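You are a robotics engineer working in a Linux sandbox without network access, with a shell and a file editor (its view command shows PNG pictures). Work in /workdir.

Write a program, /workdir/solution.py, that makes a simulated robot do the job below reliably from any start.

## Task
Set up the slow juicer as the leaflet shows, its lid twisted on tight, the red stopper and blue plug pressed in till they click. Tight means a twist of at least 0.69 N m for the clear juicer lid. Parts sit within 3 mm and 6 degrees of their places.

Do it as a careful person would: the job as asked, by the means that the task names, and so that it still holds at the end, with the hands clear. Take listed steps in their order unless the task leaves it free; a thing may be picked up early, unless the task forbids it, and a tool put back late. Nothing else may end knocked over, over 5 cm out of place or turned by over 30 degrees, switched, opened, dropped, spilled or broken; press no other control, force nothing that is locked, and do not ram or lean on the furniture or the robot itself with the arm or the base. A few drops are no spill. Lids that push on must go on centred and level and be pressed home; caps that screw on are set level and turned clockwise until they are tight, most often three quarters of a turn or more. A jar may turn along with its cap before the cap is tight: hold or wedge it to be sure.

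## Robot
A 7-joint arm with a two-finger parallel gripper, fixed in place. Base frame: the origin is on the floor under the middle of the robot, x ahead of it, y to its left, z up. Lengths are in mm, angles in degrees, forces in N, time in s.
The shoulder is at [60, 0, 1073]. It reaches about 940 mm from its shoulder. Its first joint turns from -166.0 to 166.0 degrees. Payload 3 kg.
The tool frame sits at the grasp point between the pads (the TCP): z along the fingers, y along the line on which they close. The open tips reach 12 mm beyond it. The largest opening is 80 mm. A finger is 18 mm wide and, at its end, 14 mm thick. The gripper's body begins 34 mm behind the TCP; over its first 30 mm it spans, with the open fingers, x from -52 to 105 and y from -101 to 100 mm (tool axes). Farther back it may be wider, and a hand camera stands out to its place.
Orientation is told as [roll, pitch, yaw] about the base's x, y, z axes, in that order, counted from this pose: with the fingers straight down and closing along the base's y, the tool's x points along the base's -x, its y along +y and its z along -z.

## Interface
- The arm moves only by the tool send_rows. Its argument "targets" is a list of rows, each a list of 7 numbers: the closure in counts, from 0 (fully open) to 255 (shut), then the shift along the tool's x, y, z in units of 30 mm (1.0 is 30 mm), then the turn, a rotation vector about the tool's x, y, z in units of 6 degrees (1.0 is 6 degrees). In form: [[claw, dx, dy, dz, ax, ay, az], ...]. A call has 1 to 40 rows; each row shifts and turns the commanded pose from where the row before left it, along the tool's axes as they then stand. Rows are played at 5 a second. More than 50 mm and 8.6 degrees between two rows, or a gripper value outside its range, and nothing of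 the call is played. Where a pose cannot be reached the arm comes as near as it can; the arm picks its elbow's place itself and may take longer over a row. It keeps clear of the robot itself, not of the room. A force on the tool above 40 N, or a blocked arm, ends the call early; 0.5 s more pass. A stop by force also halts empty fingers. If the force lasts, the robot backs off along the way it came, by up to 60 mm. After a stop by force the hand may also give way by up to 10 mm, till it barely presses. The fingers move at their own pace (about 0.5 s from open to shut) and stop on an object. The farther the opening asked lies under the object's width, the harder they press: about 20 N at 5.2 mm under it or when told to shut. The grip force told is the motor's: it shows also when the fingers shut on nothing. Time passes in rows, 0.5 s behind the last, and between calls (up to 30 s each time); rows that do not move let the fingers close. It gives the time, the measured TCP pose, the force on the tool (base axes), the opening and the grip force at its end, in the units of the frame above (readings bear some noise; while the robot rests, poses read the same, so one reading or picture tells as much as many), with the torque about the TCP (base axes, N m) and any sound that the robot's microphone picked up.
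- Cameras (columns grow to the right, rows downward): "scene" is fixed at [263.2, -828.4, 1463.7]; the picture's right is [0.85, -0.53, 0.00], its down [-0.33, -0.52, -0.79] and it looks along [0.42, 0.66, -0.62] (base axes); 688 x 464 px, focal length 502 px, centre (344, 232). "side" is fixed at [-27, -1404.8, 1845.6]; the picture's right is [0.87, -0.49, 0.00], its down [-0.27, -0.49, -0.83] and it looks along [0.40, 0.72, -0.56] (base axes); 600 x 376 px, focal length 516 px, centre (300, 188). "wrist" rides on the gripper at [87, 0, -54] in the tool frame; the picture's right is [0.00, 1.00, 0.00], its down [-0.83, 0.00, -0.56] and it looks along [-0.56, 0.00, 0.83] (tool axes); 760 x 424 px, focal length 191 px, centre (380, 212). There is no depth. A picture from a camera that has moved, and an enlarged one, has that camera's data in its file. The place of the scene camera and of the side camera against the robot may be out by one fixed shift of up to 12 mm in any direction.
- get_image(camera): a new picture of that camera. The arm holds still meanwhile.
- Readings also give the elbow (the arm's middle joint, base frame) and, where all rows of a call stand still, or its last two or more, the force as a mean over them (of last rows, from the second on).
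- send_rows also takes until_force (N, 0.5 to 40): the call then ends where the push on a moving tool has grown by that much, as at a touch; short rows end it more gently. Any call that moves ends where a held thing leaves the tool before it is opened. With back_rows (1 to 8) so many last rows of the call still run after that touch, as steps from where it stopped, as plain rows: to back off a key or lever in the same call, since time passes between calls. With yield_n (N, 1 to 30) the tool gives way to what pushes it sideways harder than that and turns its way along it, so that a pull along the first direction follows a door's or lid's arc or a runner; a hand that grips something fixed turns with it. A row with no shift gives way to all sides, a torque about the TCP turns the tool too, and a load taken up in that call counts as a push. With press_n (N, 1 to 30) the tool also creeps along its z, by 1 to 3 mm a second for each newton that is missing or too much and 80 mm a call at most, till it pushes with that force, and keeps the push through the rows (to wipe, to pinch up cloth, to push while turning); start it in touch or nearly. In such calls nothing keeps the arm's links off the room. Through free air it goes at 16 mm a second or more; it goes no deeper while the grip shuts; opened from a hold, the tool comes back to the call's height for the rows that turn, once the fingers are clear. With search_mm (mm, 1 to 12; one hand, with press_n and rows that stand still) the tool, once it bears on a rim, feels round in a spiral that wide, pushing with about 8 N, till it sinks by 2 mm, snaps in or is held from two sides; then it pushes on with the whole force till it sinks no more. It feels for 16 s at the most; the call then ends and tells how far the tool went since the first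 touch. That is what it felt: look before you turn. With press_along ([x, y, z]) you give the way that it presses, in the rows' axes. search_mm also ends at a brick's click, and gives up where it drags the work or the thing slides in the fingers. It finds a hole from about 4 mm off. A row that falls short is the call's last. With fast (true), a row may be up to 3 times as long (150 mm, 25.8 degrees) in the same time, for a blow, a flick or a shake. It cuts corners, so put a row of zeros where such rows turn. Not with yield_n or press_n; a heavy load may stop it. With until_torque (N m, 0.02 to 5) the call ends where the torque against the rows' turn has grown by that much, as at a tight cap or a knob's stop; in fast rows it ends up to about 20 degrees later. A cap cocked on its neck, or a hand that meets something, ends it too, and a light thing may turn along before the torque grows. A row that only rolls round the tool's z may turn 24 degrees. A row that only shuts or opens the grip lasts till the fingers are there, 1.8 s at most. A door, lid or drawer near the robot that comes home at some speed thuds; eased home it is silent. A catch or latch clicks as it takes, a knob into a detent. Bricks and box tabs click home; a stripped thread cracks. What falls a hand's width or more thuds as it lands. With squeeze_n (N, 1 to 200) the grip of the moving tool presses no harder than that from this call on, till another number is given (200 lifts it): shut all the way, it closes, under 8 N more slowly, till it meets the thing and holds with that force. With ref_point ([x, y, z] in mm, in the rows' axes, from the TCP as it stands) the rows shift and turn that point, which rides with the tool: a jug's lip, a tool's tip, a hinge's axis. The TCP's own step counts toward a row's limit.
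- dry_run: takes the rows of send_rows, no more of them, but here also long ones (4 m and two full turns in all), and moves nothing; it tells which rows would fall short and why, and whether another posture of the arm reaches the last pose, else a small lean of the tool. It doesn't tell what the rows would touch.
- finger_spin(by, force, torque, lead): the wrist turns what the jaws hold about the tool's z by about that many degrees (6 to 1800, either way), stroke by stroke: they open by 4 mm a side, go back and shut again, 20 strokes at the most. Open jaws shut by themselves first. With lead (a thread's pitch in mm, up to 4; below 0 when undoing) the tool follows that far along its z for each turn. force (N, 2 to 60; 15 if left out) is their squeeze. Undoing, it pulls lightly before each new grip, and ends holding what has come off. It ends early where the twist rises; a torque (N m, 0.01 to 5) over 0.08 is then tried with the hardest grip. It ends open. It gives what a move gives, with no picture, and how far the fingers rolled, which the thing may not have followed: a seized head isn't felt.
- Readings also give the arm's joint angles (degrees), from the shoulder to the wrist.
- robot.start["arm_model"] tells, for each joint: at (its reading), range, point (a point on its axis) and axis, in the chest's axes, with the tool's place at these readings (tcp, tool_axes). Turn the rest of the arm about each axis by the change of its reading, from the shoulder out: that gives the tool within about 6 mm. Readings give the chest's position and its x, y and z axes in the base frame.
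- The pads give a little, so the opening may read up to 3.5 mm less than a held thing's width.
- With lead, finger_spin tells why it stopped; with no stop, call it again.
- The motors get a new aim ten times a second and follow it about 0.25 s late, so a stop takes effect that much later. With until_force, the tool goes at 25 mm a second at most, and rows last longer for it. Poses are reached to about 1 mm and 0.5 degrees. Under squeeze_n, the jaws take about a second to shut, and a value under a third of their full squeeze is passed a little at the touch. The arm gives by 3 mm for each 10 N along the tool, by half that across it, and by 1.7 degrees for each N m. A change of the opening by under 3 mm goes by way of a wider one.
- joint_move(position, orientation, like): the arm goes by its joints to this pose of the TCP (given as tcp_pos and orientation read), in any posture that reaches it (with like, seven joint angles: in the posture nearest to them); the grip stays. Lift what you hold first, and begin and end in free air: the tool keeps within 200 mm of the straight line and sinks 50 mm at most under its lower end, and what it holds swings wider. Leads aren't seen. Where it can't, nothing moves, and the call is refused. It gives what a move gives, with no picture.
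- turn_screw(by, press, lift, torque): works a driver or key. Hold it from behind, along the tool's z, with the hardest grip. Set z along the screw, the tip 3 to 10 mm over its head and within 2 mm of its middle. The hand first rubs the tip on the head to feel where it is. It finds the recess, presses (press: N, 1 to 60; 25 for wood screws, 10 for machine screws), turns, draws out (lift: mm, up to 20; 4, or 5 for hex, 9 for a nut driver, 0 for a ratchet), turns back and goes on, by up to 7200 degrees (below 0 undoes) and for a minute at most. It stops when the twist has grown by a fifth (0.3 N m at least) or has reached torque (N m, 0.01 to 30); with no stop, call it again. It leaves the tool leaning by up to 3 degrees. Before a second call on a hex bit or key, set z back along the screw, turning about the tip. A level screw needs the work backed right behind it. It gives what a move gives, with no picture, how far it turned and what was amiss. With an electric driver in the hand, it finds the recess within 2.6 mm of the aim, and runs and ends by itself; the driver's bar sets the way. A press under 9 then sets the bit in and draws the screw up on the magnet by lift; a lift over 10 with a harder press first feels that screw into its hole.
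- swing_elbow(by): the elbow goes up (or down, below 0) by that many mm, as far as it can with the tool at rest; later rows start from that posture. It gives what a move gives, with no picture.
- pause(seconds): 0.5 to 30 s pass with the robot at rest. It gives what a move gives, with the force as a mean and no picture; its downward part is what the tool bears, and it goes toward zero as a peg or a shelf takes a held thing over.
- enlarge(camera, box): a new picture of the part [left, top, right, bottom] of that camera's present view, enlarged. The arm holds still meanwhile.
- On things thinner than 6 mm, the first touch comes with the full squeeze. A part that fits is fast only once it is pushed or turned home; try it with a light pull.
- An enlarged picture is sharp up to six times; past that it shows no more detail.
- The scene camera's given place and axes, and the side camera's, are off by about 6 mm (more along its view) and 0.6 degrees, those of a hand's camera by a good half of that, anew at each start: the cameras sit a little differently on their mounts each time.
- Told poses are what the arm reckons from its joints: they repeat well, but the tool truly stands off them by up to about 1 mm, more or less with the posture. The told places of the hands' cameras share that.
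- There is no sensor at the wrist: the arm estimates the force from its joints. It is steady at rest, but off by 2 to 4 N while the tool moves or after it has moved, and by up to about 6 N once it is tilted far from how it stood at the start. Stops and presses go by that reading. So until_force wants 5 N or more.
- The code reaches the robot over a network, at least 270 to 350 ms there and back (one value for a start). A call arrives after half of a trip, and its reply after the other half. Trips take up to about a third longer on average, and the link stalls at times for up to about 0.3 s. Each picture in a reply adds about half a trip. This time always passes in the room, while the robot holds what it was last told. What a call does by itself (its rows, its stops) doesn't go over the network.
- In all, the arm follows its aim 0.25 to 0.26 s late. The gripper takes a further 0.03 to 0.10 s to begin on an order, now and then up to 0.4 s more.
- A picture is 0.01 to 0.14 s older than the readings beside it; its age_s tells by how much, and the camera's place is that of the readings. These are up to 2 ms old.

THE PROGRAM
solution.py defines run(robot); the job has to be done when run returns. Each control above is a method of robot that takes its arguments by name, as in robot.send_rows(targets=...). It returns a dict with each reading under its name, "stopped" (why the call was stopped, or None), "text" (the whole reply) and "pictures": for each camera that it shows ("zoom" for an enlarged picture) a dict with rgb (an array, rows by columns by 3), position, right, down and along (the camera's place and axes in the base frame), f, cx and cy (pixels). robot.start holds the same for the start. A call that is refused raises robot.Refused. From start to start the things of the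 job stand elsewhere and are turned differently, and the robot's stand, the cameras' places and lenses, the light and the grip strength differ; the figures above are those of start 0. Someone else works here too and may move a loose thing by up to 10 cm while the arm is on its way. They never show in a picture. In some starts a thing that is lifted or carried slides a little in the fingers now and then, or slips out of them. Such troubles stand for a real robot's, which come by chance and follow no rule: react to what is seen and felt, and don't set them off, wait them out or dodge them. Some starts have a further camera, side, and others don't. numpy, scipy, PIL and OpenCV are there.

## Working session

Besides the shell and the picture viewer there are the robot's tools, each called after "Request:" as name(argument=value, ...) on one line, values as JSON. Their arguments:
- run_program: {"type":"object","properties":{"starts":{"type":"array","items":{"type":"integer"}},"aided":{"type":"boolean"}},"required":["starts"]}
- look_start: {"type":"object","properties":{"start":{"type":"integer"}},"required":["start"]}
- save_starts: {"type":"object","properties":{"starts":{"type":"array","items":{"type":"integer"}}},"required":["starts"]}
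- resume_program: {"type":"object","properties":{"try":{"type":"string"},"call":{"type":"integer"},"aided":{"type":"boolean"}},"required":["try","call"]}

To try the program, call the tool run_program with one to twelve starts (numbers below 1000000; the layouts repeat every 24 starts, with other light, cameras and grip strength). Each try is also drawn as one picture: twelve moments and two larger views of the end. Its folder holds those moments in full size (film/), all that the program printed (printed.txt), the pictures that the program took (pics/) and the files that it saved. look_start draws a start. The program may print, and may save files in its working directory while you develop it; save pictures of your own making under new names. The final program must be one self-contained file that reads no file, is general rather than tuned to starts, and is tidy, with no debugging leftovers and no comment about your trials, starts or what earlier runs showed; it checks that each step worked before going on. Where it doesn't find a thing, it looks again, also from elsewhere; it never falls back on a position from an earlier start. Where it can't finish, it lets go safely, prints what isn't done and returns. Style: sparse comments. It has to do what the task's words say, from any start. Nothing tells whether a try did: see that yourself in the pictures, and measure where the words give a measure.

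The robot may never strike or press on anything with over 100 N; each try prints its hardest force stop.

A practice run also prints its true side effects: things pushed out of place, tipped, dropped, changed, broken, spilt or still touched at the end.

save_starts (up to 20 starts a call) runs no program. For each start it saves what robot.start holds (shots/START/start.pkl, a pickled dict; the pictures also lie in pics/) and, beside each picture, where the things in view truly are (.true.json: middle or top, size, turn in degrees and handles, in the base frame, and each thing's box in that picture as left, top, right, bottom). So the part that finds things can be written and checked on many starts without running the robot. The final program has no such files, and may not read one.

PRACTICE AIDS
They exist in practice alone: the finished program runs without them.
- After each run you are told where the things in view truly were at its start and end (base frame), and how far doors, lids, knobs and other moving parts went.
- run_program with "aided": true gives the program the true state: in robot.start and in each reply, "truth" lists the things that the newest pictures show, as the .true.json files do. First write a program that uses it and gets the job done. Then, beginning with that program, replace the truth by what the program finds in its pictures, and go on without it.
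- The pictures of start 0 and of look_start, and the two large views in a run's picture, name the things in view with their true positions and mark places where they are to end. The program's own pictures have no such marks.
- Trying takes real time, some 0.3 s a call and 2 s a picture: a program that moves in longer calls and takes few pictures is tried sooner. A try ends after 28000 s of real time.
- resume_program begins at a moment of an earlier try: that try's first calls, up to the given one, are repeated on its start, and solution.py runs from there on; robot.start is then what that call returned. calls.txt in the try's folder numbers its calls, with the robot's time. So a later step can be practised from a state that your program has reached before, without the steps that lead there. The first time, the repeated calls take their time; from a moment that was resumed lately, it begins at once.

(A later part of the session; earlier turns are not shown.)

```bash
cd /workdir/dev && ls && cat e_fit.py
```

```text
a_geom.py
all.py
b.sh
b_shape.py
c.py
c_models.py
cal0.pkl
calib0.py
d_view.py
e1.py
e2.py
e3.py
e_fit.py
ed.py
f_arm.old
f_arm.py
g_plan.bak
g_plan.old
g_plan.py
h_job.old
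h_job.py
h_job.v2
keep
keep2
l.sh
leaf.pkl
lib0.py
lint.py
look.txt
m.py
mk.sh
mont.py
o1.txt
o2.txt
q.sh
rl.py
s.py
t10.py
t11.py
t12.py
t13.py
t14.py
t15.py
t16.py
t17.py
t18.py
t19.py
t2.py
t20.py
t21.py
t22.py
t23.py
t24.py
t25.py
t26.py
t27.py
t28.py
t29.py
t3.py
t30.py
t31.py
t32.py
t33.py
t34.py
t35.py
t36.py
t37.py
t38.py
t39.py
t4.py
t40.py
t41.py
t42.py
t43.py
t44.py
t45.py
t46.py
t47.py
t5.py
t50.py
t51.py
t52.py
t53.py
t6.py
t7.py
t8.py
t9.py
x1.py
x2.py
x3.py
x4.py
x5.py
x6.py
x7.py
x8.py
z_debug.py
# ---------------------------------------------------------------- fitting

class Matches:
    """Candidate picture edges for every model edge point, in mm across the edge."""

    def __init__(self, shape, poses, views, reach):
        rows = []
        for number, (pose, view) in enumerate(zip(poses, views)):
            points, pixels, normals, slope = view.edges(shape, pose)
            if len(points) < 8:
                continue
            scale = norm(slope)[:, None]
            strength, offset = view.crossings(pixels, normals, max(3, int(np.ceil(reach * np.median(scale)))))
            best = np.argsort(-strength * np.exp(-(offset / scale / max(reach, 2)) ** 2), axis=1)[:, :4]
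            share = 25 / (len(points) + 40) / np.maximum(1 / scale[:, 0], 0.25) ** 2
            rows.append((points, slope / scale, np.take_along_axis(offset, best, 1) / scale,
                         np.take_along_axis(strength, best, 1), 1 / scale[:, 0], share, np.full(len(points), number)))
        self.found = bool(rows)
        if rows:
            self.points, self.way, self.offset, self.strength, self.pixel, self.share, self.view = map(
                np.concatenate, zip(*rows))

    def jacobian(self, pivot):
        return np.c_[self.way, np.cross(self.points - pivot, self.way)]

    def nearest(self, travel, width):
        """Weight and remaining gap of each point's likeliest edge after it has travelled so far."""
        gap = self.offset - travel[..., None]
        weight = self.strength * np.exp(-0.5 * (gap / np.maximum(width, 0.8 * self.pixel)[:, None]) ** 2)
        best = weight.argmax(-1)[..., None]
        return np.take_along_axis(weight, best, -1)[..., 0], np.take_along_axis(gap, best, -1)[..., 0]

    def solve(self, jacobian, stiffness, rest, reach, tries):
        """Reweighted least squares from several starts, with a spring toward rest."""
        mean_square = jacobian.T @ jacobian / len(jacobian)
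        spread = np.linalg.cholesky(np.linalg.inv(mean_square * 25 / reach ** 2 + stiffness))
        x = np.random.default_rng(0).normal(size=(tries, len(rest))) @ spread.T
        x[0] = 0
        for width in reach * np.array([0.45, 0.35, 0.28, 0.22, 0.2]):
            weight, gap = self.nearest(x @ jacobian.T, width)
            weighted = jacobian.T * (weight * self.share)[:, None]
            force = (weighted @ gap[..., None])[..., 0] + (rest - x) @ stiffness
            x = x + np.linalg.solve(weighted @ jacobian + stiffness, force[..., None])[..., 0]
        gain = self.nearest(x @ jacobian.T, width)[0] @ (self.share * np.maximum(width, self.pixel) ** 2)
        return x[np.argmax(gain - 0.5 * (((x - rest) @ stiffness) * (x - rest)).sum(1))]


def springs(mm, degrees, axes=np.eye(3), lever=(0, 0, 0)):
    """Stiffness of a belief that a pose is right to so many mm and degrees along and about the axes.

    The belief holds at the end of a lever from the shape's middle.
    """
    both = np.kron(np.eye(2), axes)
    both[3:, :3] = np.cross(lever, axes.T).T
    return both @ np.diag(np.r_[np.ones(3) * mm, np.ones(3) * np.radians(degrees)] ** -2.0) @ both.T


RESTING = springs([2, 2, 0.3], [0.6, 0.6, 4])


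class Fit:
    """The pose of a shape that best explains some pictures, with a score from 0 to 1 for each picture.

    Its spread is near 0 if the matched edges all run one way, as along the board's rim, and 0.5 for a circle.
    """
    spread = 0.0

    def __init__(self, shape, pose, views, reach=4.0, belief=None):
        belief = springs(15, 30) if belief is None else belief
        guess, slips, self.views = pose, np.zeros((len(views), 3)), views
        self.pose, self.score, self.scores, self.seen = pose, 0.0, np.zeros(len(views)), np.zeros(len(views))
        for round_, width in enumerate((reach, max(reach / 2, 1.5), 1.5)):
            matches = Matches(shape, [moved(pose, s) for s in slips], views, width)
            if not matches.found:
                return
            pivot = apply(pose, shape.middle)
            jacobian = np.hstack([matches.jacobian(pivot)] +
                                 [matches.way * (matches.view == k)[:, None] for k in range(len(views))])
            stiffness = np.diag(np.r_[np.zeros(6), np.repeat([v.error ** -2 for v in views], 3)])
            stiffness[:6, :6] = belief
            if not shape.period:
                stiffness[3:6, 3:6] += 1e6 * np.outer(pose[:3, 2], pose[:3, 2])
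            rest = np.r_[apply(guess, shape.middle) - pivot,
                         Rotation.from_matrix(guess[:3, :3] @ pose[:3, :3].T).as_rotvec(), -slips.ravel()]
            x = matches.solve(jacobian, stiffness, rest, width, (12, 6, 1)[round_])
            pose, slips = twisted(pose, x[:6], pivot), slips + x[6:].reshape(-1, 3)
        weight = matches.nearest(jacobian @ x, 0.4)[0]
        self.pose, across = pose, matches.way[:, :2]
        self.spread = np.linalg.eigvalsh(across.T * weight @ across)[0] / (weight.sum() + 1)
        for k, view in enumerate(views):
            mine = weight[matches.view == k]
            if len(mine):
                hue, seen = view.hues(shape, pose, slips[k:k + 1])
                self.scores[k], self.seen[k] = mine.sum() / (len(mine) + 5) * min(1, hue[0] / 0.75), seen[0]
        self.score = float(self.scores @ self.seen / (self.seen.sum() + 0.1))


def sight_base(guess, view):
    """The base's pose as one picture has it."""
    offsets, options = np.vstack([grid(20, 2) + z * EZ for z in (-6, -2, 2, 6)]), []
    for yaw in (-2, 0, 2):
        scores = rough_scores(BASE, guess @ turn(EZ, yaw), offsets, [view], 1.5)
        options += [(scores[k], moved(guess @ turn(EZ, yaw), offsets[k])) for k in np.argsort(-scores)[:3]]
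    fits = [Fit(BASE, pose, [view], 4, springs(8, [0.5, 0.5, 3]))
            for _, pose in sorted(options, key=lambda o: -o[0])[:5]]
    return max(fits, key=lambda f: f.score)


def calibrate(guess, views):
    """The base's pose and the hand camera's true mount, from pictures of the base taken all round."""
    fits = [sight_base(guess, view) for view in views]
    rows = [fit.score ** 2 * np.c_[np.eye(3, 2), -view.tool[:3, :3], apply(fit.pose, 50 * EZ) - (BOARD + 50) * EZ]
            for fit, view in zip(fits, views)]
    rows = np.vstack(rows + [0.02 * np.eye(3, 6, 2)])
    x = np.linalg.lstsq(rows[:, :5], rows[:, 5], rcond=None)[0]
    base = shift(*x[:2], BOARD) @ turn(EZ, heading(sum(fit.score * fit.pose[:3, 0] for fit in fits)))
    mount, stiffness = moved(MOUNT, x[2:]), np.zeros((12, 12))
    stiffness[:6, :6], stiffness[6:, 6:] = springs([30, 30, 0.01], [0.01, 0.01, 10]), springs(4, 0.4)
    for reach in (3, 3, 2, 1.5, 1.5):
        for view in views:
            view.pose = view.tool @ mount
        matches = Matches(BASE, [base] * len(views), views, reach)
        if not matches.found:
            break
        jacobian = np.c_[matches.jacobian(base[:3, 3]), np.zeros((len(matches.view), 6))]
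        for k, view in enumerate(views):
            mine = matches.view == k
            jacobian[mine, 6:] = -matches.jacobian(view.eye)[mine] @ np.kron(np.eye(2), view.tool[:3, :3])
        rest = np.r_[np.zeros(6), MOUNT[:3, 3] - mount[:3, 3],
                     Rotation.from_matrix(MOUNT[:3, :3] @ mount[:3, :3].T).as_rotvec()]
        x = matches.solve(jacobian, stiffness, rest, reach, 12 if reach > 2 else 1)
        base, mount = twisted(base, x[:6], base[:3, 3]), twisted(mount, x[6:], mount[:3, 3])
    for view in views:
        view.pose = view.tool @ mount
    return base, mount


def rough_scores(shape, pose, offsets, views, tolerance):
    """A quick score of the pose at many offsets; colour first, then edges where the colour agrees."""
    hues, seen = np.transpose([view.hues(shape, pose, offsets, 30) for view in views], (1, 0, 2))
    hue = (hues * seen).sum(0) / (seen.sum(0) + 0.1)
    scores = np.zeros(len(offsets))
    alive = np.flatnonzero(hue > 0.3)
    if len(alive):
        middle = offsets[alive[np.argmin(norm(offsets[alive] - offsets[alive].mean(0)))]]
        for view, weight in zip(views, seen[:, alive]):
            if weight.any():
                scores[alive] += weight * view.outlines(shape, moved(pose, middle), offsets[alive] - middle, tolerance)
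    return (scores / (seen.sum(0) + 0.3) + 0.1) * np.minimum(hue / 0.75, 1)


def grid(half, step):
    ticks = np.arange(-half, half + 1e-6, step)
    return np.stack(np.meshgrid(ticks, ticks, [0.0]), -1).reshape(-1, 3)


def best_spin(shape, pose, views):
    """The pose turned about its own axis to where the pictures agree best."""
    options = [pose @ turn(EZ, a) for a in np.arange(0, shape.period, 4)]
    still = np.zeros((1, 3))

    def worth(option):
        return sum((v.outlines(shape.marks, option, still, 2.0)[0] + 0.3) * v.hues(shape.marks, option, still)[0][0]
                   for v in views)
    return max(options, key=worth) if options else pose


def with_marks(shape, pose, views):
    """The fit of a whole shape, from a pose of its round core."""
    return Fit(shape, best_spin(shape, pose, views), views, 3)


def find_base(views):
    """The base's pose from wide pictures: a big red patch at table height, then its outline."""
    best = None
    for view in views:
        _, _, stats, middles = cv2.connectedComponentsWithStats(np.uint8(view.colour("red") > 0.5))
        for k in 1 + np.argsort(-stats[1:, 4])[:4]:
            ray = view.pose[:3, :3] @ np.r_[(middles[k] - view.centre) / view.f, 1]
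            spot = view.eye + ray * (BOARD + 45 - view.eye[2]) / ray[2]
            if ray[2] > 0 or norm(spot - SHOULDER) > 1100:
                continue
            offsets, options = grid(72, 6), []
            for yaw in heading(spot - SHOULDER) - 90 + np.arange(-84, 85, 7):
                pose = shift(*spot[:2], BOARD) @ turn(EZ, yaw)
                scores = rough_scores(BASE, pose, offsets, [view], 4.0)
                options.append((scores.max(), moved(pose, offsets[scores.argmax()])))
            for _, pose in sorted(options, key=lambda o: -o[0])[:3]:
                fit = Fit(BASE, pose, [view], 7, springs([30, 30, 0.1], [0.1, 0.1, 20]))
                if best is None or fit.score > best.score:
                    best = fit
    return best


def find_leaflet(base, views):
    """The leaflet's pose, somewhere behind the board."""
    offsets, options = grid(140, 7), []
    for yaw in range(-21, 22, 3):
        pose = base @ shift(170, 240, TABLE - BOARD) @ turn(EZ, yaw)
        scores = rough_scores(LEAFLET, pose, offsets, views, 6.0)
        options.append((scores.max(), moved(pose, offsets[scores.argmax()])))
    fits = [Fit(LEAFLET, pose, views, 12, springs([30, 30, 0.1], [0.1, 0.1, 10]))
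            for _, pose in sorted(options, key=lambda o: -o[0])[:3]]
    return max(fits, key=lambda f: f.score)


class Bench:
    """The table with the board and the base on it, the parts as last seen, and the grasps and finds that failed."""

    def __init__(self, base, leaflet=None, parts=(), failed=()):
        self.base, self.leaflet, self.parts, self.failed = base, leaflet, dict(parts), dict(failed)
        self.missed = {}

    def changed(self, parts):
        """A copy with some parts elsewhere; None takes a part away."""
        parts = {name: pose for name, pose in {**self.parts, **parts}.items() if pose is not None}
        return Bench(self.base, self.leaflet, parts, self.failed)

    def local(self, points):
        return apply(inv(self.base), points)

    def ground(self, points):
        p = self.local(points)
        return np.where((np.abs(p[..., 0]) < 420) & (np.abs(p[..., 1] + 60) < 170), BOARD, TABLE)

    def relief(self, things):
        """A function like ground that also counts the things on it."""
        cloud, heights = np.vstack([apply(pose, shape.cloud) for shape, pose in things]), np.zeros((400, 400))

        def cells(points):
            return tuple(np.moveaxis(np.clip(self.local(points)[..., :2] / 4 + 200, 0, 399).astype(int), -1, 0))
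        np.maximum.at(heights, cells(cloud), cloud[:, 2])
        return lambda points: np.maximum(heights[cells(points)], self.ground(points))

    def tile(self, half, step):
        return grid(half, step) @ self.base[:3, :3].T

    def things(self, without=()):
        return [(BASE, self.base), (HOLDERS, self.base)] + [
            (SHAPES[name], pose) for name, pose in self.parts.items() if name not in without]

    def screen(self, views, *without, also=()):
        """Tells the views what may hide a thing."""
        for view in views:
            view.screens = [*view.hand, *self.things(without), *also]
            if "base" in without:
                view.screens = [s for s in view.screens if s[0] is not BASE]
        return views

    def stances(self, shape, spot, half, manner):
        """Ways in which a part may be standing, fallen or perched near a spot; it may stand on the board's edge."""
        x, y, _ = self.local(spot)
        near = half + min(shape.radius, 55)
        edges = [a for a, gap in ((0, x - 420), (90, y - 110), (180, x + 420), (270, y + 230)) if abs(gap) < near]
        tips = [(0, 0)] + [(a, t) for a in edges for t in ((11, 24) if shape.size > 30 else (28,))]
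        if manner == "perched":
            tips = [(0, 0)] + [(a, t) for a in range(0, 360, 15 if shape.slender else 30) for t in (20, 42, 65, 88)]
        elif shape.slender:
            tips = [(a, shape.lying) for a in range(0, 360, 10) if manner == "fallen"]
        elif manner == "fallen":
            tips = [(0, 180)] + [(a, 20) for a in range(0, 360, 45)] + [(a, shape.lying) for a in range(0, 360, 20)]
        return [frame(self.base[:3, :3]) @ turn(EZ, a) @ turn(EY, t) for a, t in tips]

    def search(self, name, views, spots, half, manner="standing"):
        """The best fit of a part whose middle is within half (mm) of one of the spots."""
        shape, others, options, perched = SHAPES[name], self.things([name]), [], manner == "perched"
        core, step = shape.core, min(4.0, shape.size / 5)
        support = self.relief(others) if perched else self.ground
        self.screen(views, name)
        for spot in spots:
            spot = np.r_[spot[:2], BOARD + shape.height / 2]
            facing = best_views(views, spot + self.tile(half, half))
            if not facing or not perched and rough_colour(core, spot + self.tile(half + 12, 4), facing) < 0.25:
                continue
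            for stance in self.stances(core, spot, half, manner):
                pose = moved(stance, spot - apply(stance, shape.middle))
                offsets, hull = self.tile(half + step / 2, step), apply(pose, core.hull)
                feet = apply(pose, core.cloud[::5]) if perched else hull[hull[:, 2] < hull[:, 2].min() + 25][::2]
                offsets[:, 2] = (support(feet + offsets[:, None]) - feet[:, 2]).max(1)
                scores = rough_scores(core, pose, offsets, facing, 0.6 * step)
                for k in np.argsort(-scores)[:min(12, (scores > 0.1).sum())]:
                    option = moved(pose, offsets[k])
                    if not overlaps(core, option, others, perched) and not self.ruled_out(name, option):
                        options.append((scores[k], option, facing))
                        break
        fits = [Fit(core, pose, facing, 1.2 * step + 1 + 3 * perched)
                for _, pose, facing in sorted(options, key=lambda o: -o[0])[:6 if manner == "standing" else 20]]
        if shape.slender:
            fits = [self.settle(core, f, f.views) for f in fits if abs(f.pose[2, 2]) < 0.6 or perched]
        else:
            fits = [f for f in fits if f.spread > 0.12 or shape.marks and abs(f.pose[2, 2]) < 0.5 and f.score > 0.25
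                    and with_marks(shape, f.pose, f.views).spread > 0.12]
        fits = [f for f in fits if self.rests(core, f.pose, support) and not overlaps(core, f.pose, others, perched)]
        if not fits:
            return None
        pose = max(fits, key=lambda f: f.score).pose
        views = [v for v in views if v.inside(v.project(apply(pose, shape.middle))[0], -20)]
        return self.settle(shape, with_marks(shape, pose, views), views)

    def settle(self, shape, fit, views):
        """The fit stood or laid on the board or the table, if it is nearly so and the pictures agree.

        Pictures tell little of a slender thing's distance, so that is laid down without asking them.
        """
        middle, axis = apply(fit.pose, shape.middle), fit.pose[:3, 2]
        standing, flat = angle(axis, EZ) < 9, shape.slender and abs(axis[2]) < 0.3
        level = not np.ptp(self.ground(apply(fit.pose, shape.hull)))
        rest = EZ if standing else unit(axis * [1, 1, 0]) if flat and level else axis
        pose = shift(*middle) @ swing(axis, rest) @ shift(*-middle) @ fit.pose
        cloud, ray = apply(pose, shape.cloud), middle - views[-1].eye
        rise = (self.ground(cloud if flat else middle) - cloud[:, 2]).max()
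        if not (standing and abs(rise) < 8 or axis[2] < 0.7 and level and abs(rise) < 5 or flat and -4 < rise < 25):
            return fit
        sideways = ray[:2] * np.clip(rise / min(ray[2], -1), -0.05, 0.05)
        rested = Fit(shape, moved(pose, (*sideways, rise)), views, 3, RESTING)
        return rested if flat or rested.score > 0.88 * fit.score else fit

    def rests(self, shape, pose, support):
        cloud, (x, y, _) = apply(pose, shape.cloud), self.local(apply(pose, shape.middle))
        sunk, floating = (self.ground(cloud) - cloud[:, 2]).max(), (cloud[:, 2] - support(cloud)).min()
        return abs(x) < 620 and y > -285 and sunk < 7 and floating < 14

    def ruled_out(self, name, pose):
        """True if close looks have twice failed to show the part about there."""
        return sum(norm((missed - pose)[:3, 3]) < 25 for missed in self.missed.get(name, ())) > 1


def best_views(views, points):
    """The sharpest views of a patch of points, two of which show nearly all of it."""
    share = {view: view.inside(view.project(points)[0]).mean() for view in views}
    ranked = sorted((v for v in views if share[v] > 0.3), key=lambda v: norm(v.eye - points.mean(0)) / v.f)
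    whole = [v for v in ranked if share[v] > 0.8][:2]
    return whole + [v for v in ranked if v not in whole][:max(3 - len(whole), len(set(ranked[:2]) - set(whole)))]


def rough_colour(shape, points, views):
    """The most of a shape's main colour that the views show in any small patch of a square grid of points."""
    side = int(round(np.sqrt(len(points))))
    best = 0.0
    for view in views:
        rows, columns, inside = view.cells(points)
        patch = (view.colour(shape.main_colour)[rows, columns] * inside).astype(np.float32).reshape(side, side)
        best = max(best, cv2.blur(patch, (3, 3)).max())
    return best


def overlaps(shape, pose, others, may_nest):
    middle = apply(pose, shape.middle)
    for other, at in others:
        apart = apply(at, other.middle) - middle
        if other is not HOLDERS and norm(apart) < shape.size + other.size:
            points = apply(inv(at) @ pose, shape.hull)
            if (other.distance(points) < -3).mean() > 0.05 or other.distance(apply(inv(at), [middle]))[0] < 0:
                return True
            if not may_nest and other is not BASE and norm(apart[:2]) < 0.7 * other.core.radius:
                return True
    return False
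```

```bash
cd /workdir/dev && cat h_job.py
```

```text
# ---------------------------------------------------------------- the job

FINDING_ORDER = ["brush", "hopper", "sieve", "strainer", "auger", "seal", "plug", "stopper", "wiper", "lid", "drum",
                 "pulp beaker", "pusher", "juice beaker"]
LID_TRAVEL = 2.3
# torque to stop at (N m), degrees a row, rows; quick strokes get more twist out of a weak grip
LID_STROKES = ((0.88, 5, 23), (0.82, 5, 9), (0.76, 5, 9)) + ((0.72, 10, 6),) * 5
PROBES = ((0, 0), (2.5, 0), (-2.5, 0), (0, 2.5), (0, -2.5), (5, 0), (-5, 0))


class Trouble(Exception):
    """A step did not go as planned and may be tried again."""


class Stuck(Exception):
    """The job cannot go on."""


def facing(point, distance, yaw, lean=(0, 0), off=15):
    """A tool pose whose camera sees a point from a distance, off degrees from the way of the fingers."""
    tool = aimed((0, 0, 0), yaw, lean)
    ray = np.array([-np.sin(np.radians(off)), 0, np.cos(np.radians(off))])
    return moved(tool, point - tool[:3, :3] @ (distance * ray + MOUNT[:3, 3]))


def around(shape, pose, margin):
    cloud = apply(pose, shape.hull)
    return (cloud[:, None] + margin * np.vstack([np.eye(3), -np.eye(3)])).reshape(-1, 3)


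def mismatch(shape, a, b):
    """How many mm and degrees two poses of a shape differ by; a round shape's spin does not count."""
    spin = abs(wrap(heading((inv(a) @ b)[:3, 0]), shape.period)) if shape.period else 0
    return norm(apply(a, shape.middle) - apply(b, shape.middle)), max(angle(a[:3, 2], b[:3, 2]), spin)


class Eyes:
    """Moves the hand about the bench and keeps track of what is where."""

    def __init__(self, robot):
        self.robot, self.arm, self.bench = robot, Arm(robot), None
        self.loose, self.held, self.in_hand, self.touched = list(PARTS), None, None, False
        self.last_seen, self.clues, self.unfound, self.handled, self.dropped = {}, [], [], set(), False

    def look(self, points=None):
        view = self.arm.look(points)
        view.hand = [(hand_shape(self.arm.width), self.arm.tool)]
        dbg_meta(self, view)  #D
        return view

    def look_wide(self):
        view = View(self.robot.get_image(camera="wrist")["pictures"]["wrist"], self.arm.tool, self.arm.mount)
        view.screens = view.hand = [(hand_shape(self.arm.width), self.arm.tool)]
        return view

    def travel(self, goal):
        load = self.held and (SHAPES[self.held], self.in_hand)
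        arrived = self.arm.follow(plan_route(self.arm.tool, goal, Room(self.bench, self.held), self.arm.width, load))
        dbg("  travel err", dbg_pose(self.arm.tool, goal), "strain", float(strain(goal)), "elbow", np.array(self.arm.reply["elbow"]) - posture(self.arm.tool)[5], self.arm.reply["joint angles"])  #D
        if not arrived or norm(self.arm.tool[:3, 3] - goal[:3, 3]) > 8:
            raise Trouble("the arm did not get where it was sent")

    def approach(self, goal, slack=2.5):
        """Goes slowly to a pose among the parts."""
        if self.arm.feel(goal, 5, 9, slack) > slack + 1:
            raise Trouble("the hand met something on its way")

    def overlook(self, x, y=-100, height=330, yaw=0, points=None):
        """A picture of the bench from above a place in the base's frame."""
        place = apply(self.bench.base, (np.clip(x, -430, 430), y, height))
        self.travel(within_reach(aimed(place, heading(self.bench.base[:3, 1]) + yaw), 22))
        self.arm.straighten()
        return self.look(points)

    def spot_base(self):
        """A first pose of the base, from the start's pictures or else from a look round."""
        pictures = self.robot.start["pictures"]
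        sets = [View(pictures["wrist"])], [View(p) for camera, p in pictures.items() if camera != "wrist"]
        for views in sets:
            yield find_base(views), sets[0] + sets[1]
        for way in (0, 45, -45):
            self.arm.go(aimed(apply(turn(EZ, way), (450, 0, 100)) + SHOULDER, way))
            views = [self.look_wide()]
            yield find_base(views), views

    def learn_bench(self):
        """Finds the base and calibrates the hand camera on it."""
        needed = 0.52
        for fit, wide in self.spot_base():
            dbg("base guess", fit and fit.score)  #D
            if fit is None or fit.score < 0.25:
                continue
            base = fit.pose
            self.bench = Bench(base, find_leaflet(base, wide).pose)
            outward, views = heading(base[:3, 3] - SHOULDER), []
            for yaw, distance, off in ((-95, 300, 12), (0, 260, 35), (95, 300, 12), (180, 300, 4)):
                self.travel(within_reach(facing(apply(base, 60 * EZ), distance, outward + yaw, off=off), 22))
                views.append(self.look(around(BASE, base, 10)))
            for _ in range(2):
                base, mount = calibrate(base, views)
                dbg("base", base[:3, 3], heading(base[:3, 0]), "mount", mount[:3, 3], Fit(BASE, base, views, 1.5).scores)  #D
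                if Fit(BASE, base, views, 1.5).score > needed:
                    self.bench.base, self.arm.mount = base, mount
                    return views
            needed -= 0.05
        raise Stuck("the motor base was not found")

    def survey(self):
        views = []
        for x in (-400, -200, 0, 200, 400):
            views.append(self.overlook(x))
            if x == 200:
                fit = find_leaflet(self.bench.base, [self.look_wide()])
                if fit.score > 0.3:
                    self.bench.leaflet = fit.pose
                dbg("leaflet", fit.score, dbg_pose(fit.pose, self.bench.base))  #D
        return views

    def locate(self, name, views, centre=None, half=150, needed=0.55, closer=False):
        """Searches the pictures for a loose part, near a centre or everywhere, and notes its place.

        With closer, a weak find is followed up with enlarged pictures from two sides.
        """
        shape, bench, usual = SHAPES[name], self.bench, PARTS[name].usual
        if centre is None:
            spots = apply(bench.base, [(x, y, 0) for x in range(-500, 501, 100) for y in range(-220, 200, 100)])
        else:
            spots = centre + bench.tile(half - 50, 100)
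        known = bench.parts.get(name, bench.base @ BRUSH_STAND if name == "brush" else None)
        kept = None if known is None else Fit(shape, known, bench.screen(views, name), 3, RESTING)
        fits = [kept]
        if kept is None or kept.score < 0.55 * usual:
            fits.append(bench.search(name, views, spots, 50))
            if name in self.handled and PARTS[name].host in ("base", *bench.parts):
                fits.append(self.fit_near(name, seat_of(bench, name), views))
            for manner in ("fallen", "perched")[:1 + (self.dropped and centre is not None)]:
                if max((f.score for f in fits if f), default=0) < 0.8 * usual:
                    fits.append(bench.search(name, views, spots, 50, manner))
        best = max((f for f in fits if f), default=None,
                   key=lambda f: f.score * (1.25 if f is kept else 1 if f.pose[2, 2] > 0.7 else 0.8))
        dbg("locate", name, [f and round(f.score, 2) for f in fits], best and dbg_pose(best.pose, bench.base))  #D
        if best and best.score > needed * usual:
            bench.parts[name] = best.pose
            return True
        if best and best.score > 0.3 * usual and closer:
            spot = apply(best.pose, shape.middle)
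            x, y, _ = bench.local(spot)
            views = [self.overlook(x + dx, np.clip(y, -180, 0), 280, points=around(shape, best.pose, 60))
                     for dx in (-70, 70)]
            return self.locate(name, views, spot, 50, needed)
        return False

    def find_all(self, views):
        for name in FINDING_ORDER:
            if name not in self.bench.parts:
                self.locate(name, views)
        for v in views[-5:]: dbg_view("survey", v, self.bench.things())  #D

    def lose(self, name, spot, clues=()):
        self.bench.parts.pop(name, None)
        self.last_seen[name], self.clues = spot, list(clues)

    def find(self, name):
        """Looks for a part whose place is not known: near where it was, then everywhere, then from elsewhere."""
        spot, views = self.last_seen.pop(name, None), self.clues
        self.clues = []
        if spot is not None:
            x = np.clip(self.bench.local(spot)[0], -370, 370)
            views += [self.overlook(x - 90), self.overlook(x + 90)]
            if self.locate(name, views, spot, needed=0.75, closer=True):
                return True
        views += self.survey()
        if self.locate(name, views, needed=0.7, closer=True):
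            return True
        views += [self.overlook(x, -60, 300, 80 * np.sign(x)) for x in (400, 150, -150, -400)]
        return self.locate(name, views, closer=True)

    def review(self, name):
        """Looks over a part's surroundings and notes what has been moved since it was last seen."""
        bench = self.bench
        x = bench.local(bench.parts[name][:3, 3])[0]
        views, doubtful = [self.overlook(x)], []
        for other in self.loose:
            if other != "brush" and other in bench.parts and abs(bench.local(bench.parts[other][:3, 3])[0] - x) < 280:
                fit = Fit(SHAPES[other], bench.parts[other], bench.screen(views, other), 3, RESTING)
                dbg("    check", other, fit.score / PARTS[other].usual, fit.seen[0])  #D
                if fit.seen[0] > 0.6 and fit.score < 0.55 * PARTS[other].usual:
                    doubtful.append(other)
        if doubtful:
            views.append(self.overlook(x - 150 * np.sign(x)))
            for other in doubtful:
                self.locate(other, views, bench.parts[other][:3, 3], needed=0.7)
            dbg_view("review", views[0], bench.things())  #D

    def confirm(self, name, views, reach):
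        """Refines a loose part's pose, if the newest picture bears it out; some look much alike on their heads."""
        shape, pose = SHAPES[name], self.bench.parts[name]
        standing = name == "brush" and pose[2, 2] > 0.95
        offsets, starts, views = grid(10, 2), [pose], self.bench.screen(views, name)
        for stance in (pose, pose @ shift(z=shape.height) @ turn(EX, 180))[:1 + (name in ("stopper", "plug", "wiper"))]:
            starts.append(moved(stance, offsets[rough_scores(shape, stance, offsets, views[-1:], 1.5).argmax()]))
        fits = [self.bench.settle(shape, Fit(shape, start, views, reach, RESTING if standing else None), views)
                for start in starts]
        fit = max(fits, key=lambda f: f.score * (1.13 if f is fits[0] else 1))
        if standing:
            leaning = Fit(shape, pose, views, 6, springs([1.5, 1.5, 0.3], 4, lever=-shape.middle))
            fit = leaning if leaning.score > 1.25 * fit.score else fit
        dbg("  confirm", name, fit.scores / PARTS[name].usual, fit.seen, dbg_pose(fit.pose, pose)); dbg_view(name, views[-1], [(shape, fit.pose)])  #D
        if fit.seen[-1] > 0.25 and fit.scores[-1] < 0.62 * PARTS[name].usual:
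            self.lose(name, pose[:3, 3], views[-1:])
            self.bench.missed.setdefault(name, []).append(pose)
            raise Trouble(f"the {name} is not where it was")
        spun = best_spin(shape, fit.pose, views[-1:])
        self.bench.parts[name] = spun if mismatch(shape, spun, fit.pose)[1] > 6 else fit.pose
        if max(mismatch(shape, self.bench.parts[name], pose)) > 8:
            raise Trouble(f"the {name} has shifted")

    def see_in_hand(self, view):
        """Notes how the held part lies in the fingers, which it may have slid in."""
        shape, tool = SHAPES[self.held], self.arm.tool
        pose, views = tool @ self.in_hand, self.bench.screen([view], self.held)
        lever = tool[:3, 3] - apply(pose, shape.middle)
        kept = Fit(shape, pose, views, 3, springs([2, 0.5, 2], [2, 4, 2], tool[:3, :3], lever))
        offsets, options = grid(18, 2)[:, [0, 2, 1]] @ tool[:3, :3].T, []
        for tilt in range(-36, 37, 4):
            option = tool @ turn(EY, tilt) @ self.in_hand
            scores = rough_scores(shape, option, offsets, views, 1.5)
            options.append((scores.max(), moved(option, offsets[scores.argmax()])))
        fits = [Fit(shape, option, views, 3, springs([5, 0.7, 5], [3, 8, 3], tool[:3, :3], lever))
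                for _, option in sorted(options, key=lambda o: -o[0])[:3]]
        slid = max(fits, key=lambda f: f.score)
        best = slid if slid.score > 1.15 * kept.score + 0.03 else kept
        dbg("  in hand", kept.score, slid.score, best.seen, "tool", inv(tool)[:3, :3] @ (best.pose - pose)[:3, 3], dbg_pose(best.pose, pose), "SLID" * (best is slid))  #D
        self.in_hand = inv(tool) @ best.pose

    def see_brush_tip(self, view):
        """Notes how the brush has slid along itself or, once a touch has told that, swung in the fingers."""
        tool = self.arm.tool
        front = 3.6 * unit(apply(inv(tool @ self.in_hand), view.eye) * [1, 1, 0])
        heights = np.arange(-7.75, 8, 0.5)

        def worth(in_hand):
            rows, columns, _ = view.cells(apply(tool @ in_hand, front + heights[:, None] * EZ))
            return view.colour("orange")[rows, columns] @ np.sign(heights) / len(heights)
        steps = sorted(np.arange(-25 if self.touched else -42, 25, 0.25), key=abs)
        options = [turn(EY, s) @ self.in_hand if self.touched else self.in_hand @ shift(z=s) for s in steps]
        best = max(options, key=worth)
        dbg("  tip", self.touched, worth(best), dbg_pose(best, self.in_hand))  #D
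        if worth(best) > 0.3:
            self.in_hand = best

    def brush_beside_socket(self):
        """True if a look from the side shows the brush's handle in front of its socket."""
        seat = seat_of(self.bench, "brush")
        view = self.look(around(SHAPES["brush"], seat, 10))
        rows, columns, _ = view.cells(apply(seat, np.arange(6, 18)[:, None] * EZ))
        dbg("  beside", view.colour("orange")[rows, columns].mean())  #D
        return view.colour("orange")[rows, columns].mean() > 0.5 and angle(view.eye - seat[:3, 3], EZ) > 28

    def see_host(self, name, view):
        """The small shift of a part's host against its noted pose, as seen from close by."""
        host, bench = PARTS[name].host, self.bench
        shape, pose = (BASE, bench.base) if host == "base" else (SHAPES[host], bench.parts[host])
        bench.screen([view], host, name, also=[(SHAPES[name], self.arm.tool @ self.in_hand)])
        reach, play = (5, 3) if PARTS[name].clicks else (2, 0.3)
        fit = Fit(shape, pose, [view], reach, springs([0.6, 0.6, 0.1], [0.1, 0.1, play]))
        dbg("  host", fit.score, fit.seen, dbg_pose(fit.pose, pose)); dbg_view(name + " hover", view, [(shape, fit.pose), (SHAPES[name], self.arm.tool @ self.in_hand)])  #D
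        return fit.pose @ inv(pose)

    def fit_near(self, name, seat, views):
        """The best fit of a part that may also be perched over its seat."""
        shape, options = SHAPES[name], []
< truncated lines 273-293 >
...it.pose, seat)); dbg_view(name + " again", views[1], [(shape, fit.pose)])  #D
        if fit.seen.max() > 0.25 and fit.score < 0.45 * usual:
            self.lose(name, seat[:3, 3], views)
            return False
        if mm > most_mm or degrees > most_degrees:
            bench.parts[name] = fit.pose
            return False
        spin = heading((inv(seat) @ fit.pose)[:3, 0]) if shape.period else 0
        bench.parts[name] = moved(seat, (fit.pose - seat)[:3, 3] * [1, 1, 0]) @ turn(EZ, spin)
        return True


class Job(Eyes):
    """Takes the parts one by one and seats them."""
    lid_tight = False

    def check_grip(self, width):
        if self.arm.width < max(width - 6, 1.2):
            name, self.held, self.dropped = self.held, None, True
            self.lose(name, self.arm.tool[:3, 3])
            raise Trouble(f"the {name} is not in the fingers")

    def take(self, move):
        name, arm, bench, hold = move.name, self.arm, self.bench, move.hold
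        shape, back = SHAPES[name], hold.pose @ shift(z=-45)
        near = bench.parts[name] @ back
        arm.set_claw(move.opening)
        self.travel(within_reach(moved(near, max(BOARD + 150 - near[2, 3], 40) * EZ)))
        views = [self.look(around(shape, bench.parts[name], 40))]
        self.confirm(name, views, 4)
        bench.failed[name] = [*bench.failed.get(name, ()), bench.parts[name] @ hold.pose]
        self.approach(bench.parts[name] @ back, 6)
        views.append(self.look(around(shape, bench.parts[name], 10)))
        self.confirm(name, views, 3)
        grasp = bench.parts[name] @ hold.pose
        arm.go(grasp @ shift(z=-35))
        self.approach(grasp)
        dbg("  grasp err", dbg_pose(arm.tool, grasp))  #D
        self.in_hand = inv(arm.tool) @ bench.parts[name]
        self.in_hand = shift(y=-(self.in_hand @ hold.pose)[1, 3]) @ self.in_hand
        arm.grip(0)
        if abs(arm.width - hold.width + 1) > 4 or arm.width < 1.2:
            arm.grip(move.opening)
            raise Trouble(f"the fingers did not close well on the {name}")
        self.held, self.touched, arm.heard = name, False, ""
        if move.final:
            self.handled.add(name)
        bench.failed[name].pop()
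        arm.go(moved(arm.tool, (20 + PARTS[name].play) * EZ), 12)
        self.check_grip(hold.width)

    def hover(self, move):
        """Brings the held part over its goal, which is chosen anew if the part has slid."""
        name, arm, bench, shape = move.name, self.arm, self.bench, SHAPES[move.name]
        for _ in range(4):
            above = moved(move.goal, (PARTS[name].entry + PARTS[name].play if move.final else 15) * EZ)
            try:
                self.travel(above @ inv(self.in_hand))
            finally:
                self.check_grip(move.hold.width)
            view = self.look(np.vstack([around(shape, above, 14), around(shape, move.goal, 15)]))
            (self.see_brush_tip if name == "brush" else self.see_in_hand)(view)
            pose = arm.tool @ self.in_hand
            if norm((pose - above)[:2, 3]) < 5 and mismatch(shape, pose, above)[1] < 4:
                return move, self.see_host(name, view) @ move.goal if move.final else move.goal
            hold = Hold(inv(self.in_hand), move.hold.width)
            again = plan_drop(bench, name, hold, None if move.final else [move.goal])
            move = again if again.name else self.way_to_park(hold)
        raise Trouble(f"the {name} does not stay put in the fingers")

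    def way_to_park(self, hold):
        spots = open_spots(self.bench, self.held)
        move = plan_drop(self.bench, self.held, hold, spots)
        if not move.name:
            move = plan_drop(self.bench, self.held, hold, laid_down(self.held, spots))
        if not move.name:
            carried = (self.arm.tool @ self.in_hand)[:3, :3]
            low = (SHAPES[self.held].hull @ carried.T)[:, 2].min()
            move = Move(0, self.held, hold, 80, frame(carried, spots[0][:3, 3] - low * EZ))
        return move

    def insert(self, name, goal, probes):
        """Lowers the held part into its seat, trying to the sides if it bears on something higher up."""
        arm, entry, slack = self.arm, PARTS[name].entry, 12 if name == "brush" else 4.5
        across = turn(EZ, heading(arm.tool[:3, 1]) - 90)[:3, :2]
        for probe in probes:
            end = moved(goal @ inv(self.in_hand), across @ probe)
            over = moved(end, (entry + 5) * EZ)
            arm.go(moved(arm.tool, max(over[2, 3] - arm.tool[2, 3], 0) * EZ), 10)
            arm.go(over, 10)
            left = arm.feel(moved(end, -slack * EZ), 2, 7, 2 * slack) - slack
            dbg("  down", probe, dbg_pose(arm.tool @ self.in_hand, goal))  #D
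            if name == "auger" and slack < left < 20:
                left = self.wiggle_down(end)
            if name == "brush" and (left > entry - 5 or left < slack and self.brush_beside_socket()):
                self.in_hand, self.touched = self.in_hand @ shift(z=(entry if left > slack else -2) - left), True
            elif left < slack or arm.width < 1.2:
                return True
        return False

    def wiggle_down(self, end):
        """Turns the auger to and fro under a light push until its bore takes the shaft; gives the mm still to go."""
        arm = self.arm
        for degrees in (36, -72):
            axis, angles = (arm.tool @ self.in_hand)[:3, 3], np.radians(np.linspace(0, degrees, 19)[1:])
            turns = [twisted(arm.tool, np.r_[0, 0, 0, a * EZ], axis) for a in angles]
            arm.follow(turns, press_n=7, press_along=[float(v) for v in -arm.tool[2, :3]], until_torque=0.25)
            dbg("  wiggle", degrees, arm.tool[2, 3] - end[2, 3])  #D
            if arm.tool[2, 3] < end[2, 3] + 12:
                return arm.feel(moved(arm.tool, (end[2, 3] - 4 - arm.tool[2, 3]) * EZ), 2, 7, 6) - 4
        return arm.tool[2, 3] - end[2, 3]

    def set_in(self, name, goal):
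        """Brings a tight part to the mouth of its seat, as a push through the grip would cock it or tip the drum."""
        end = moved(goal @ inv(self.in_hand), PARTS[name].proud * EZ)
        self.arm.go(moved(end, 10 * EZ), 5, until_force=12)
        self.arm.go(end, 1.5, until_force=10)
        dbg("  set in", dbg_pose(self.arm.tool @ self.in_hand, goal))  #D
        return self.arm.tool[2, 3] < end[2, 3] + 5

    def press_seal(self, seat):
        """Presses the seal flat with both fingertips if it hangs on the shaft."""
        arm, seal = self.arm, self.bench.parts.get("seal")
        if seal is None or norm((seal - seat)[:2, 3]) > 7:
            return False
        end = aimed(apply(seat, 24 * EZ), heading(seat[:3, 3] - SHOULDER))
        arm.set_claw(21)
        self.travel(moved(end, 45 * EZ))
        arm.go(moved(end, 10 * EZ), 5, until_force=9)
        arm.feel(moved(end, -3.5 * EZ), 0.8, 9, 5)
        dbg("  press seal", arm.tool[2, 3] - end[2, 3])  #D
        arm.go(moved(end, 45 * EZ), 10)
        return self.see_seated("seal", seat)

    def press_home(self, name):
        """Presses a stopper in with one fingertip while the other keeps the drum from tipping."""
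        arm, bench, seat = self.arm, self.bench, seat_of(self.bench, name)
        top, pairs, home = apply(seat, SHAPES[name].height * EZ), [], False
        for way in (-70, 70):
            rim = apply(bench.parts["drum"] @ turn(EZ, heading(PARTS[name].seat[:3, 3]) + way), (53, 0, 58))
            pairs += [(aimed((top + rim) / 2 + 12 * EZ, heading(rim - top) + flip), norm(rim - top) - 14)
                      for flip in (-90, 90)]
        room = Room(bench, name)
        end, opening = min(pairs, key=lambda p: strain(p[0]) - room.gaps(p[0][None], p[1])[0, 3:].min() / 20)
        arm.set_claw(opening)
        self.travel(moved(end, 25 * EZ))
        for force in (17, 24, 30):
            if "snap" not in arm.heard:
                arm.go(moved(end, 9 * EZ), 8)
                arm.go(moved(end, -force * EZ), 1, until_force=force)
                home = arm.tool[2, 3] < end[2, 3] + 0.3
                dbg("  click", force, arm.heard, arm.tool[2, 3] - end[2, 3], arm.reply["ft_force"])  #D
                arm.go(moved(end, 9 * EZ), 3)
        arm.go(moved(end, 40 * EZ), 15)
        bench.parts[name] = seat
        if not self.see_seated("drum", seat_of(bench, "drum")):
            self.loose.insert(0, "drum")
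        return "snap" in arm.heard or home and self.see_seated(name, seat)

    def release(self, width):
        arm, name = self.arm, self.held
        self.bench.parts[name], self.held = arm.tool @ self.in_hand, None
        arm.grip(width + 8)
        arm.go(arm.tool @ shift(z=-45), 12)

    def put(self, move):
        """Carries out the second half of a move; True if the part now sits in its seat."""
        name, arm = move.name, self.arm
        for attempt in range(5):
            move, goal = self.hover(move)
            if not move.final:
                arm.feel(moved(goal @ inv(self.in_hand), -4 * EZ), 2, 6, 9)
                break
            done = self.set_in(name, goal) if PARTS[name].proud else self.insert(name, goal, PROBES[:1 + 2 * attempt])
            self.check_grip(move.hold.width)
            if done:
                break
            arm.go(moved(arm.tool, (goal[2, 3] + PARTS[name].entry + 15 - (arm.tool @ self.in_hand)[2, 3]) * EZ), 5)
            if attempt == 3:
                move = self.way_to_park(Hold(inv(self.in_hand), move.hold.width))
        self.check_grip(move.hold.width)
        self.release(move.hold.width)
        if move.final and PARTS[name].clicks:
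            self.bench.parts["drum"] = goal @ inv(move.goal) @ self.bench.parts["drum"]
        return move.final and self.finish(name, goal if PARTS[name].clicks else move.goal)

    def finish(self, name, seat):
        """Checks a part that has been let go at its seat and makes it fast; True if all is well."""
        if PARTS[name].clicks:
            standing = "snap" in self.arm.heard or self.see_seated(name, moved(seat, PARTS[name].proud * EZ), 6, 12)
            return standing and self.press_home(name)
        if name == "seal":
            return self.see_seated(name, seat, 2, 3.5) or self.press_seal(seat)
        seated = self.see_seated(name, seat, 5 if name == "brush" else 3.2)
        if seated and name == "lid":
            self.tighten_lid()
        return seated

    def tighten_lid(self):
        """Turns the lid clockwise by its chute until the wrist feels the twist asked for."""
        arm, lid = self.arm, self.bench.parts["lid"]
        grasp = aimed(apply(lid, 78 * EZ), heading(lid[:3, 3] - SHOULDER) + 165)
        arm.set_claw(66)
        self.travel(grasp @ shift(z=-45))
        self.approach(grasp)
        for stroke, (torque, step, rows) in enumerate(LID_STROKES):
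            arm.go(grasp @ turn(EZ, 11 * stroke % 30))
            arm.grip(0, squeeze_n=31)
            arm.nudge(-1.5 * EZ)
            before = arm.tool  #D
            arm.play([(0, 0, 0.02 * step, 0, 0, step)] * rows, until_torque=torque)
            self.lid_tight = "torque" in str(arm.reply["stopped"])
            dbg("  twist", stroke, self.lid_tight, wrap(heading(before[:3, 0]) - heading(arm.tool[:3, 0]) - 150) + 150, arm.heard)  #D
            if self.lid_tight and step > 5:
                # The hand turns back at a stop from a quick stroke, so that ends with the pads sliding clockwise.
                arm.play([(0, 0, 0, 0, 0, step)] * 4)
            arm.grip(66, squeeze_n=200)
            if self.lid_tight:
                break
        arm.go(arm.tool @ shift(z=-45), 12)
        self.lid_tight &= self.see_seated("lid", moved(lid, -LID_TRAVEL * EZ), 5)
        self.bench.parts.setdefault("lid", moved(lid, -LID_TRAVEL * EZ))

    def recover(self):
        """Frees the hand after a step has failed."""
        arm = self.arm
        with contextlib.suppress(Trouble, self.robot.Refused):
            if self.held:
                self.put(self.way_to_park(Hold(inv(self.in_hand), arm.width + 1)))
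        if self.held:
            arm.feel(moved(arm.tool, (TABLE - arm.tool[2, 3]) * EZ), 5, 7, 1)
            self.release(arm.width)
        elif arm.tool[2, 3] < BOARD + 280:
            arm.go(arm.tool @ shift(z=-35), 10, until_force=15)

    def check_beakers(self):
        """Takes beakers and sieve back among the loose parts if something that fell has knocked them aside."""
        for pile in (["juice beaker", "sieve"], ["pulp beaker"]):
            seats = {name: self.bench.parts[name] for name in pile if name not in self.loose}
            if seats and not self.see_seated(*list(seats.items())[-1]):
                for name, seat in seats.items():
                    self.lose(name, seat[:3, 3])
                self.loose = [name for name in PARTS if name in self.loose or name in seats]
                raise Trouble(f"the {pile[0]} has been knocked")

    def work_on(self, name):
        """Makes one move toward seating a part; True once it is seated."""
        if name not in self.bench.parts:
            if not self.find(name):
                raise Stuck(f"the {name} was not found")
            seat = seat_of(self.bench, name)
            if mismatch(SHAPES[name], self.bench.parts[name], seat)[0] < 8:
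                return self.finish(name, seat)
            if self.dropped and "drum" in self.loose:
                self.check_beakers()
        for other in self.loose:
            if other not in [*self.bench.parts, *self.unfound] and not self.find(other):
                self.unfound.append(other)
        self.review(name)
        move = plan_next(self.bench, name, self.loose)
        dbg("MOVE", move.name, move.final, move.cost, move.name and angle(move.hold.pose[:3, 2], -EZ), move.opening, "t", _N[0])  #D
        if not move.name:
            self.lose(name, self.bench.parts[name][:3, 3])
            raise Trouble(f"the hand cannot get at the {name}")
        self.take(move)
        return self.put(move)

    def set_up(self):
        self.find_all(self.learn_bench() + self.survey())
        tries, reason = dict.fromkeys(PARTS, 0), None
        while self.loose:
            name = self.loose[0]
            tries[name] += 1
            if tries[name] > 12:
                raise Stuck(reason or f"the {name} does not go into its place")
            try:
                reason = None
                if self.work_on(name):
                    self.loose.remove(name)
            except (Trouble, self.robot.Refused) as trouble:
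                reason = str(trouble)
                dbg("TROUBLE", trouble, "t", _N[0])  #D
                self.recover()
        self.overlook(0)


def run(robot):
    job = Job(robot)
    try:
        job.set_up()
        print("The juicer is set up." if job.lid_tight else "Not done: the lid did not get tight; all else is set up.")
    except (Stuck, Trouble, robot.Refused) as trouble:
        print(f"Stopped, as {trouble}. Not done: {', '.join(job.loose) or 'moving the hand clear'}.")
```

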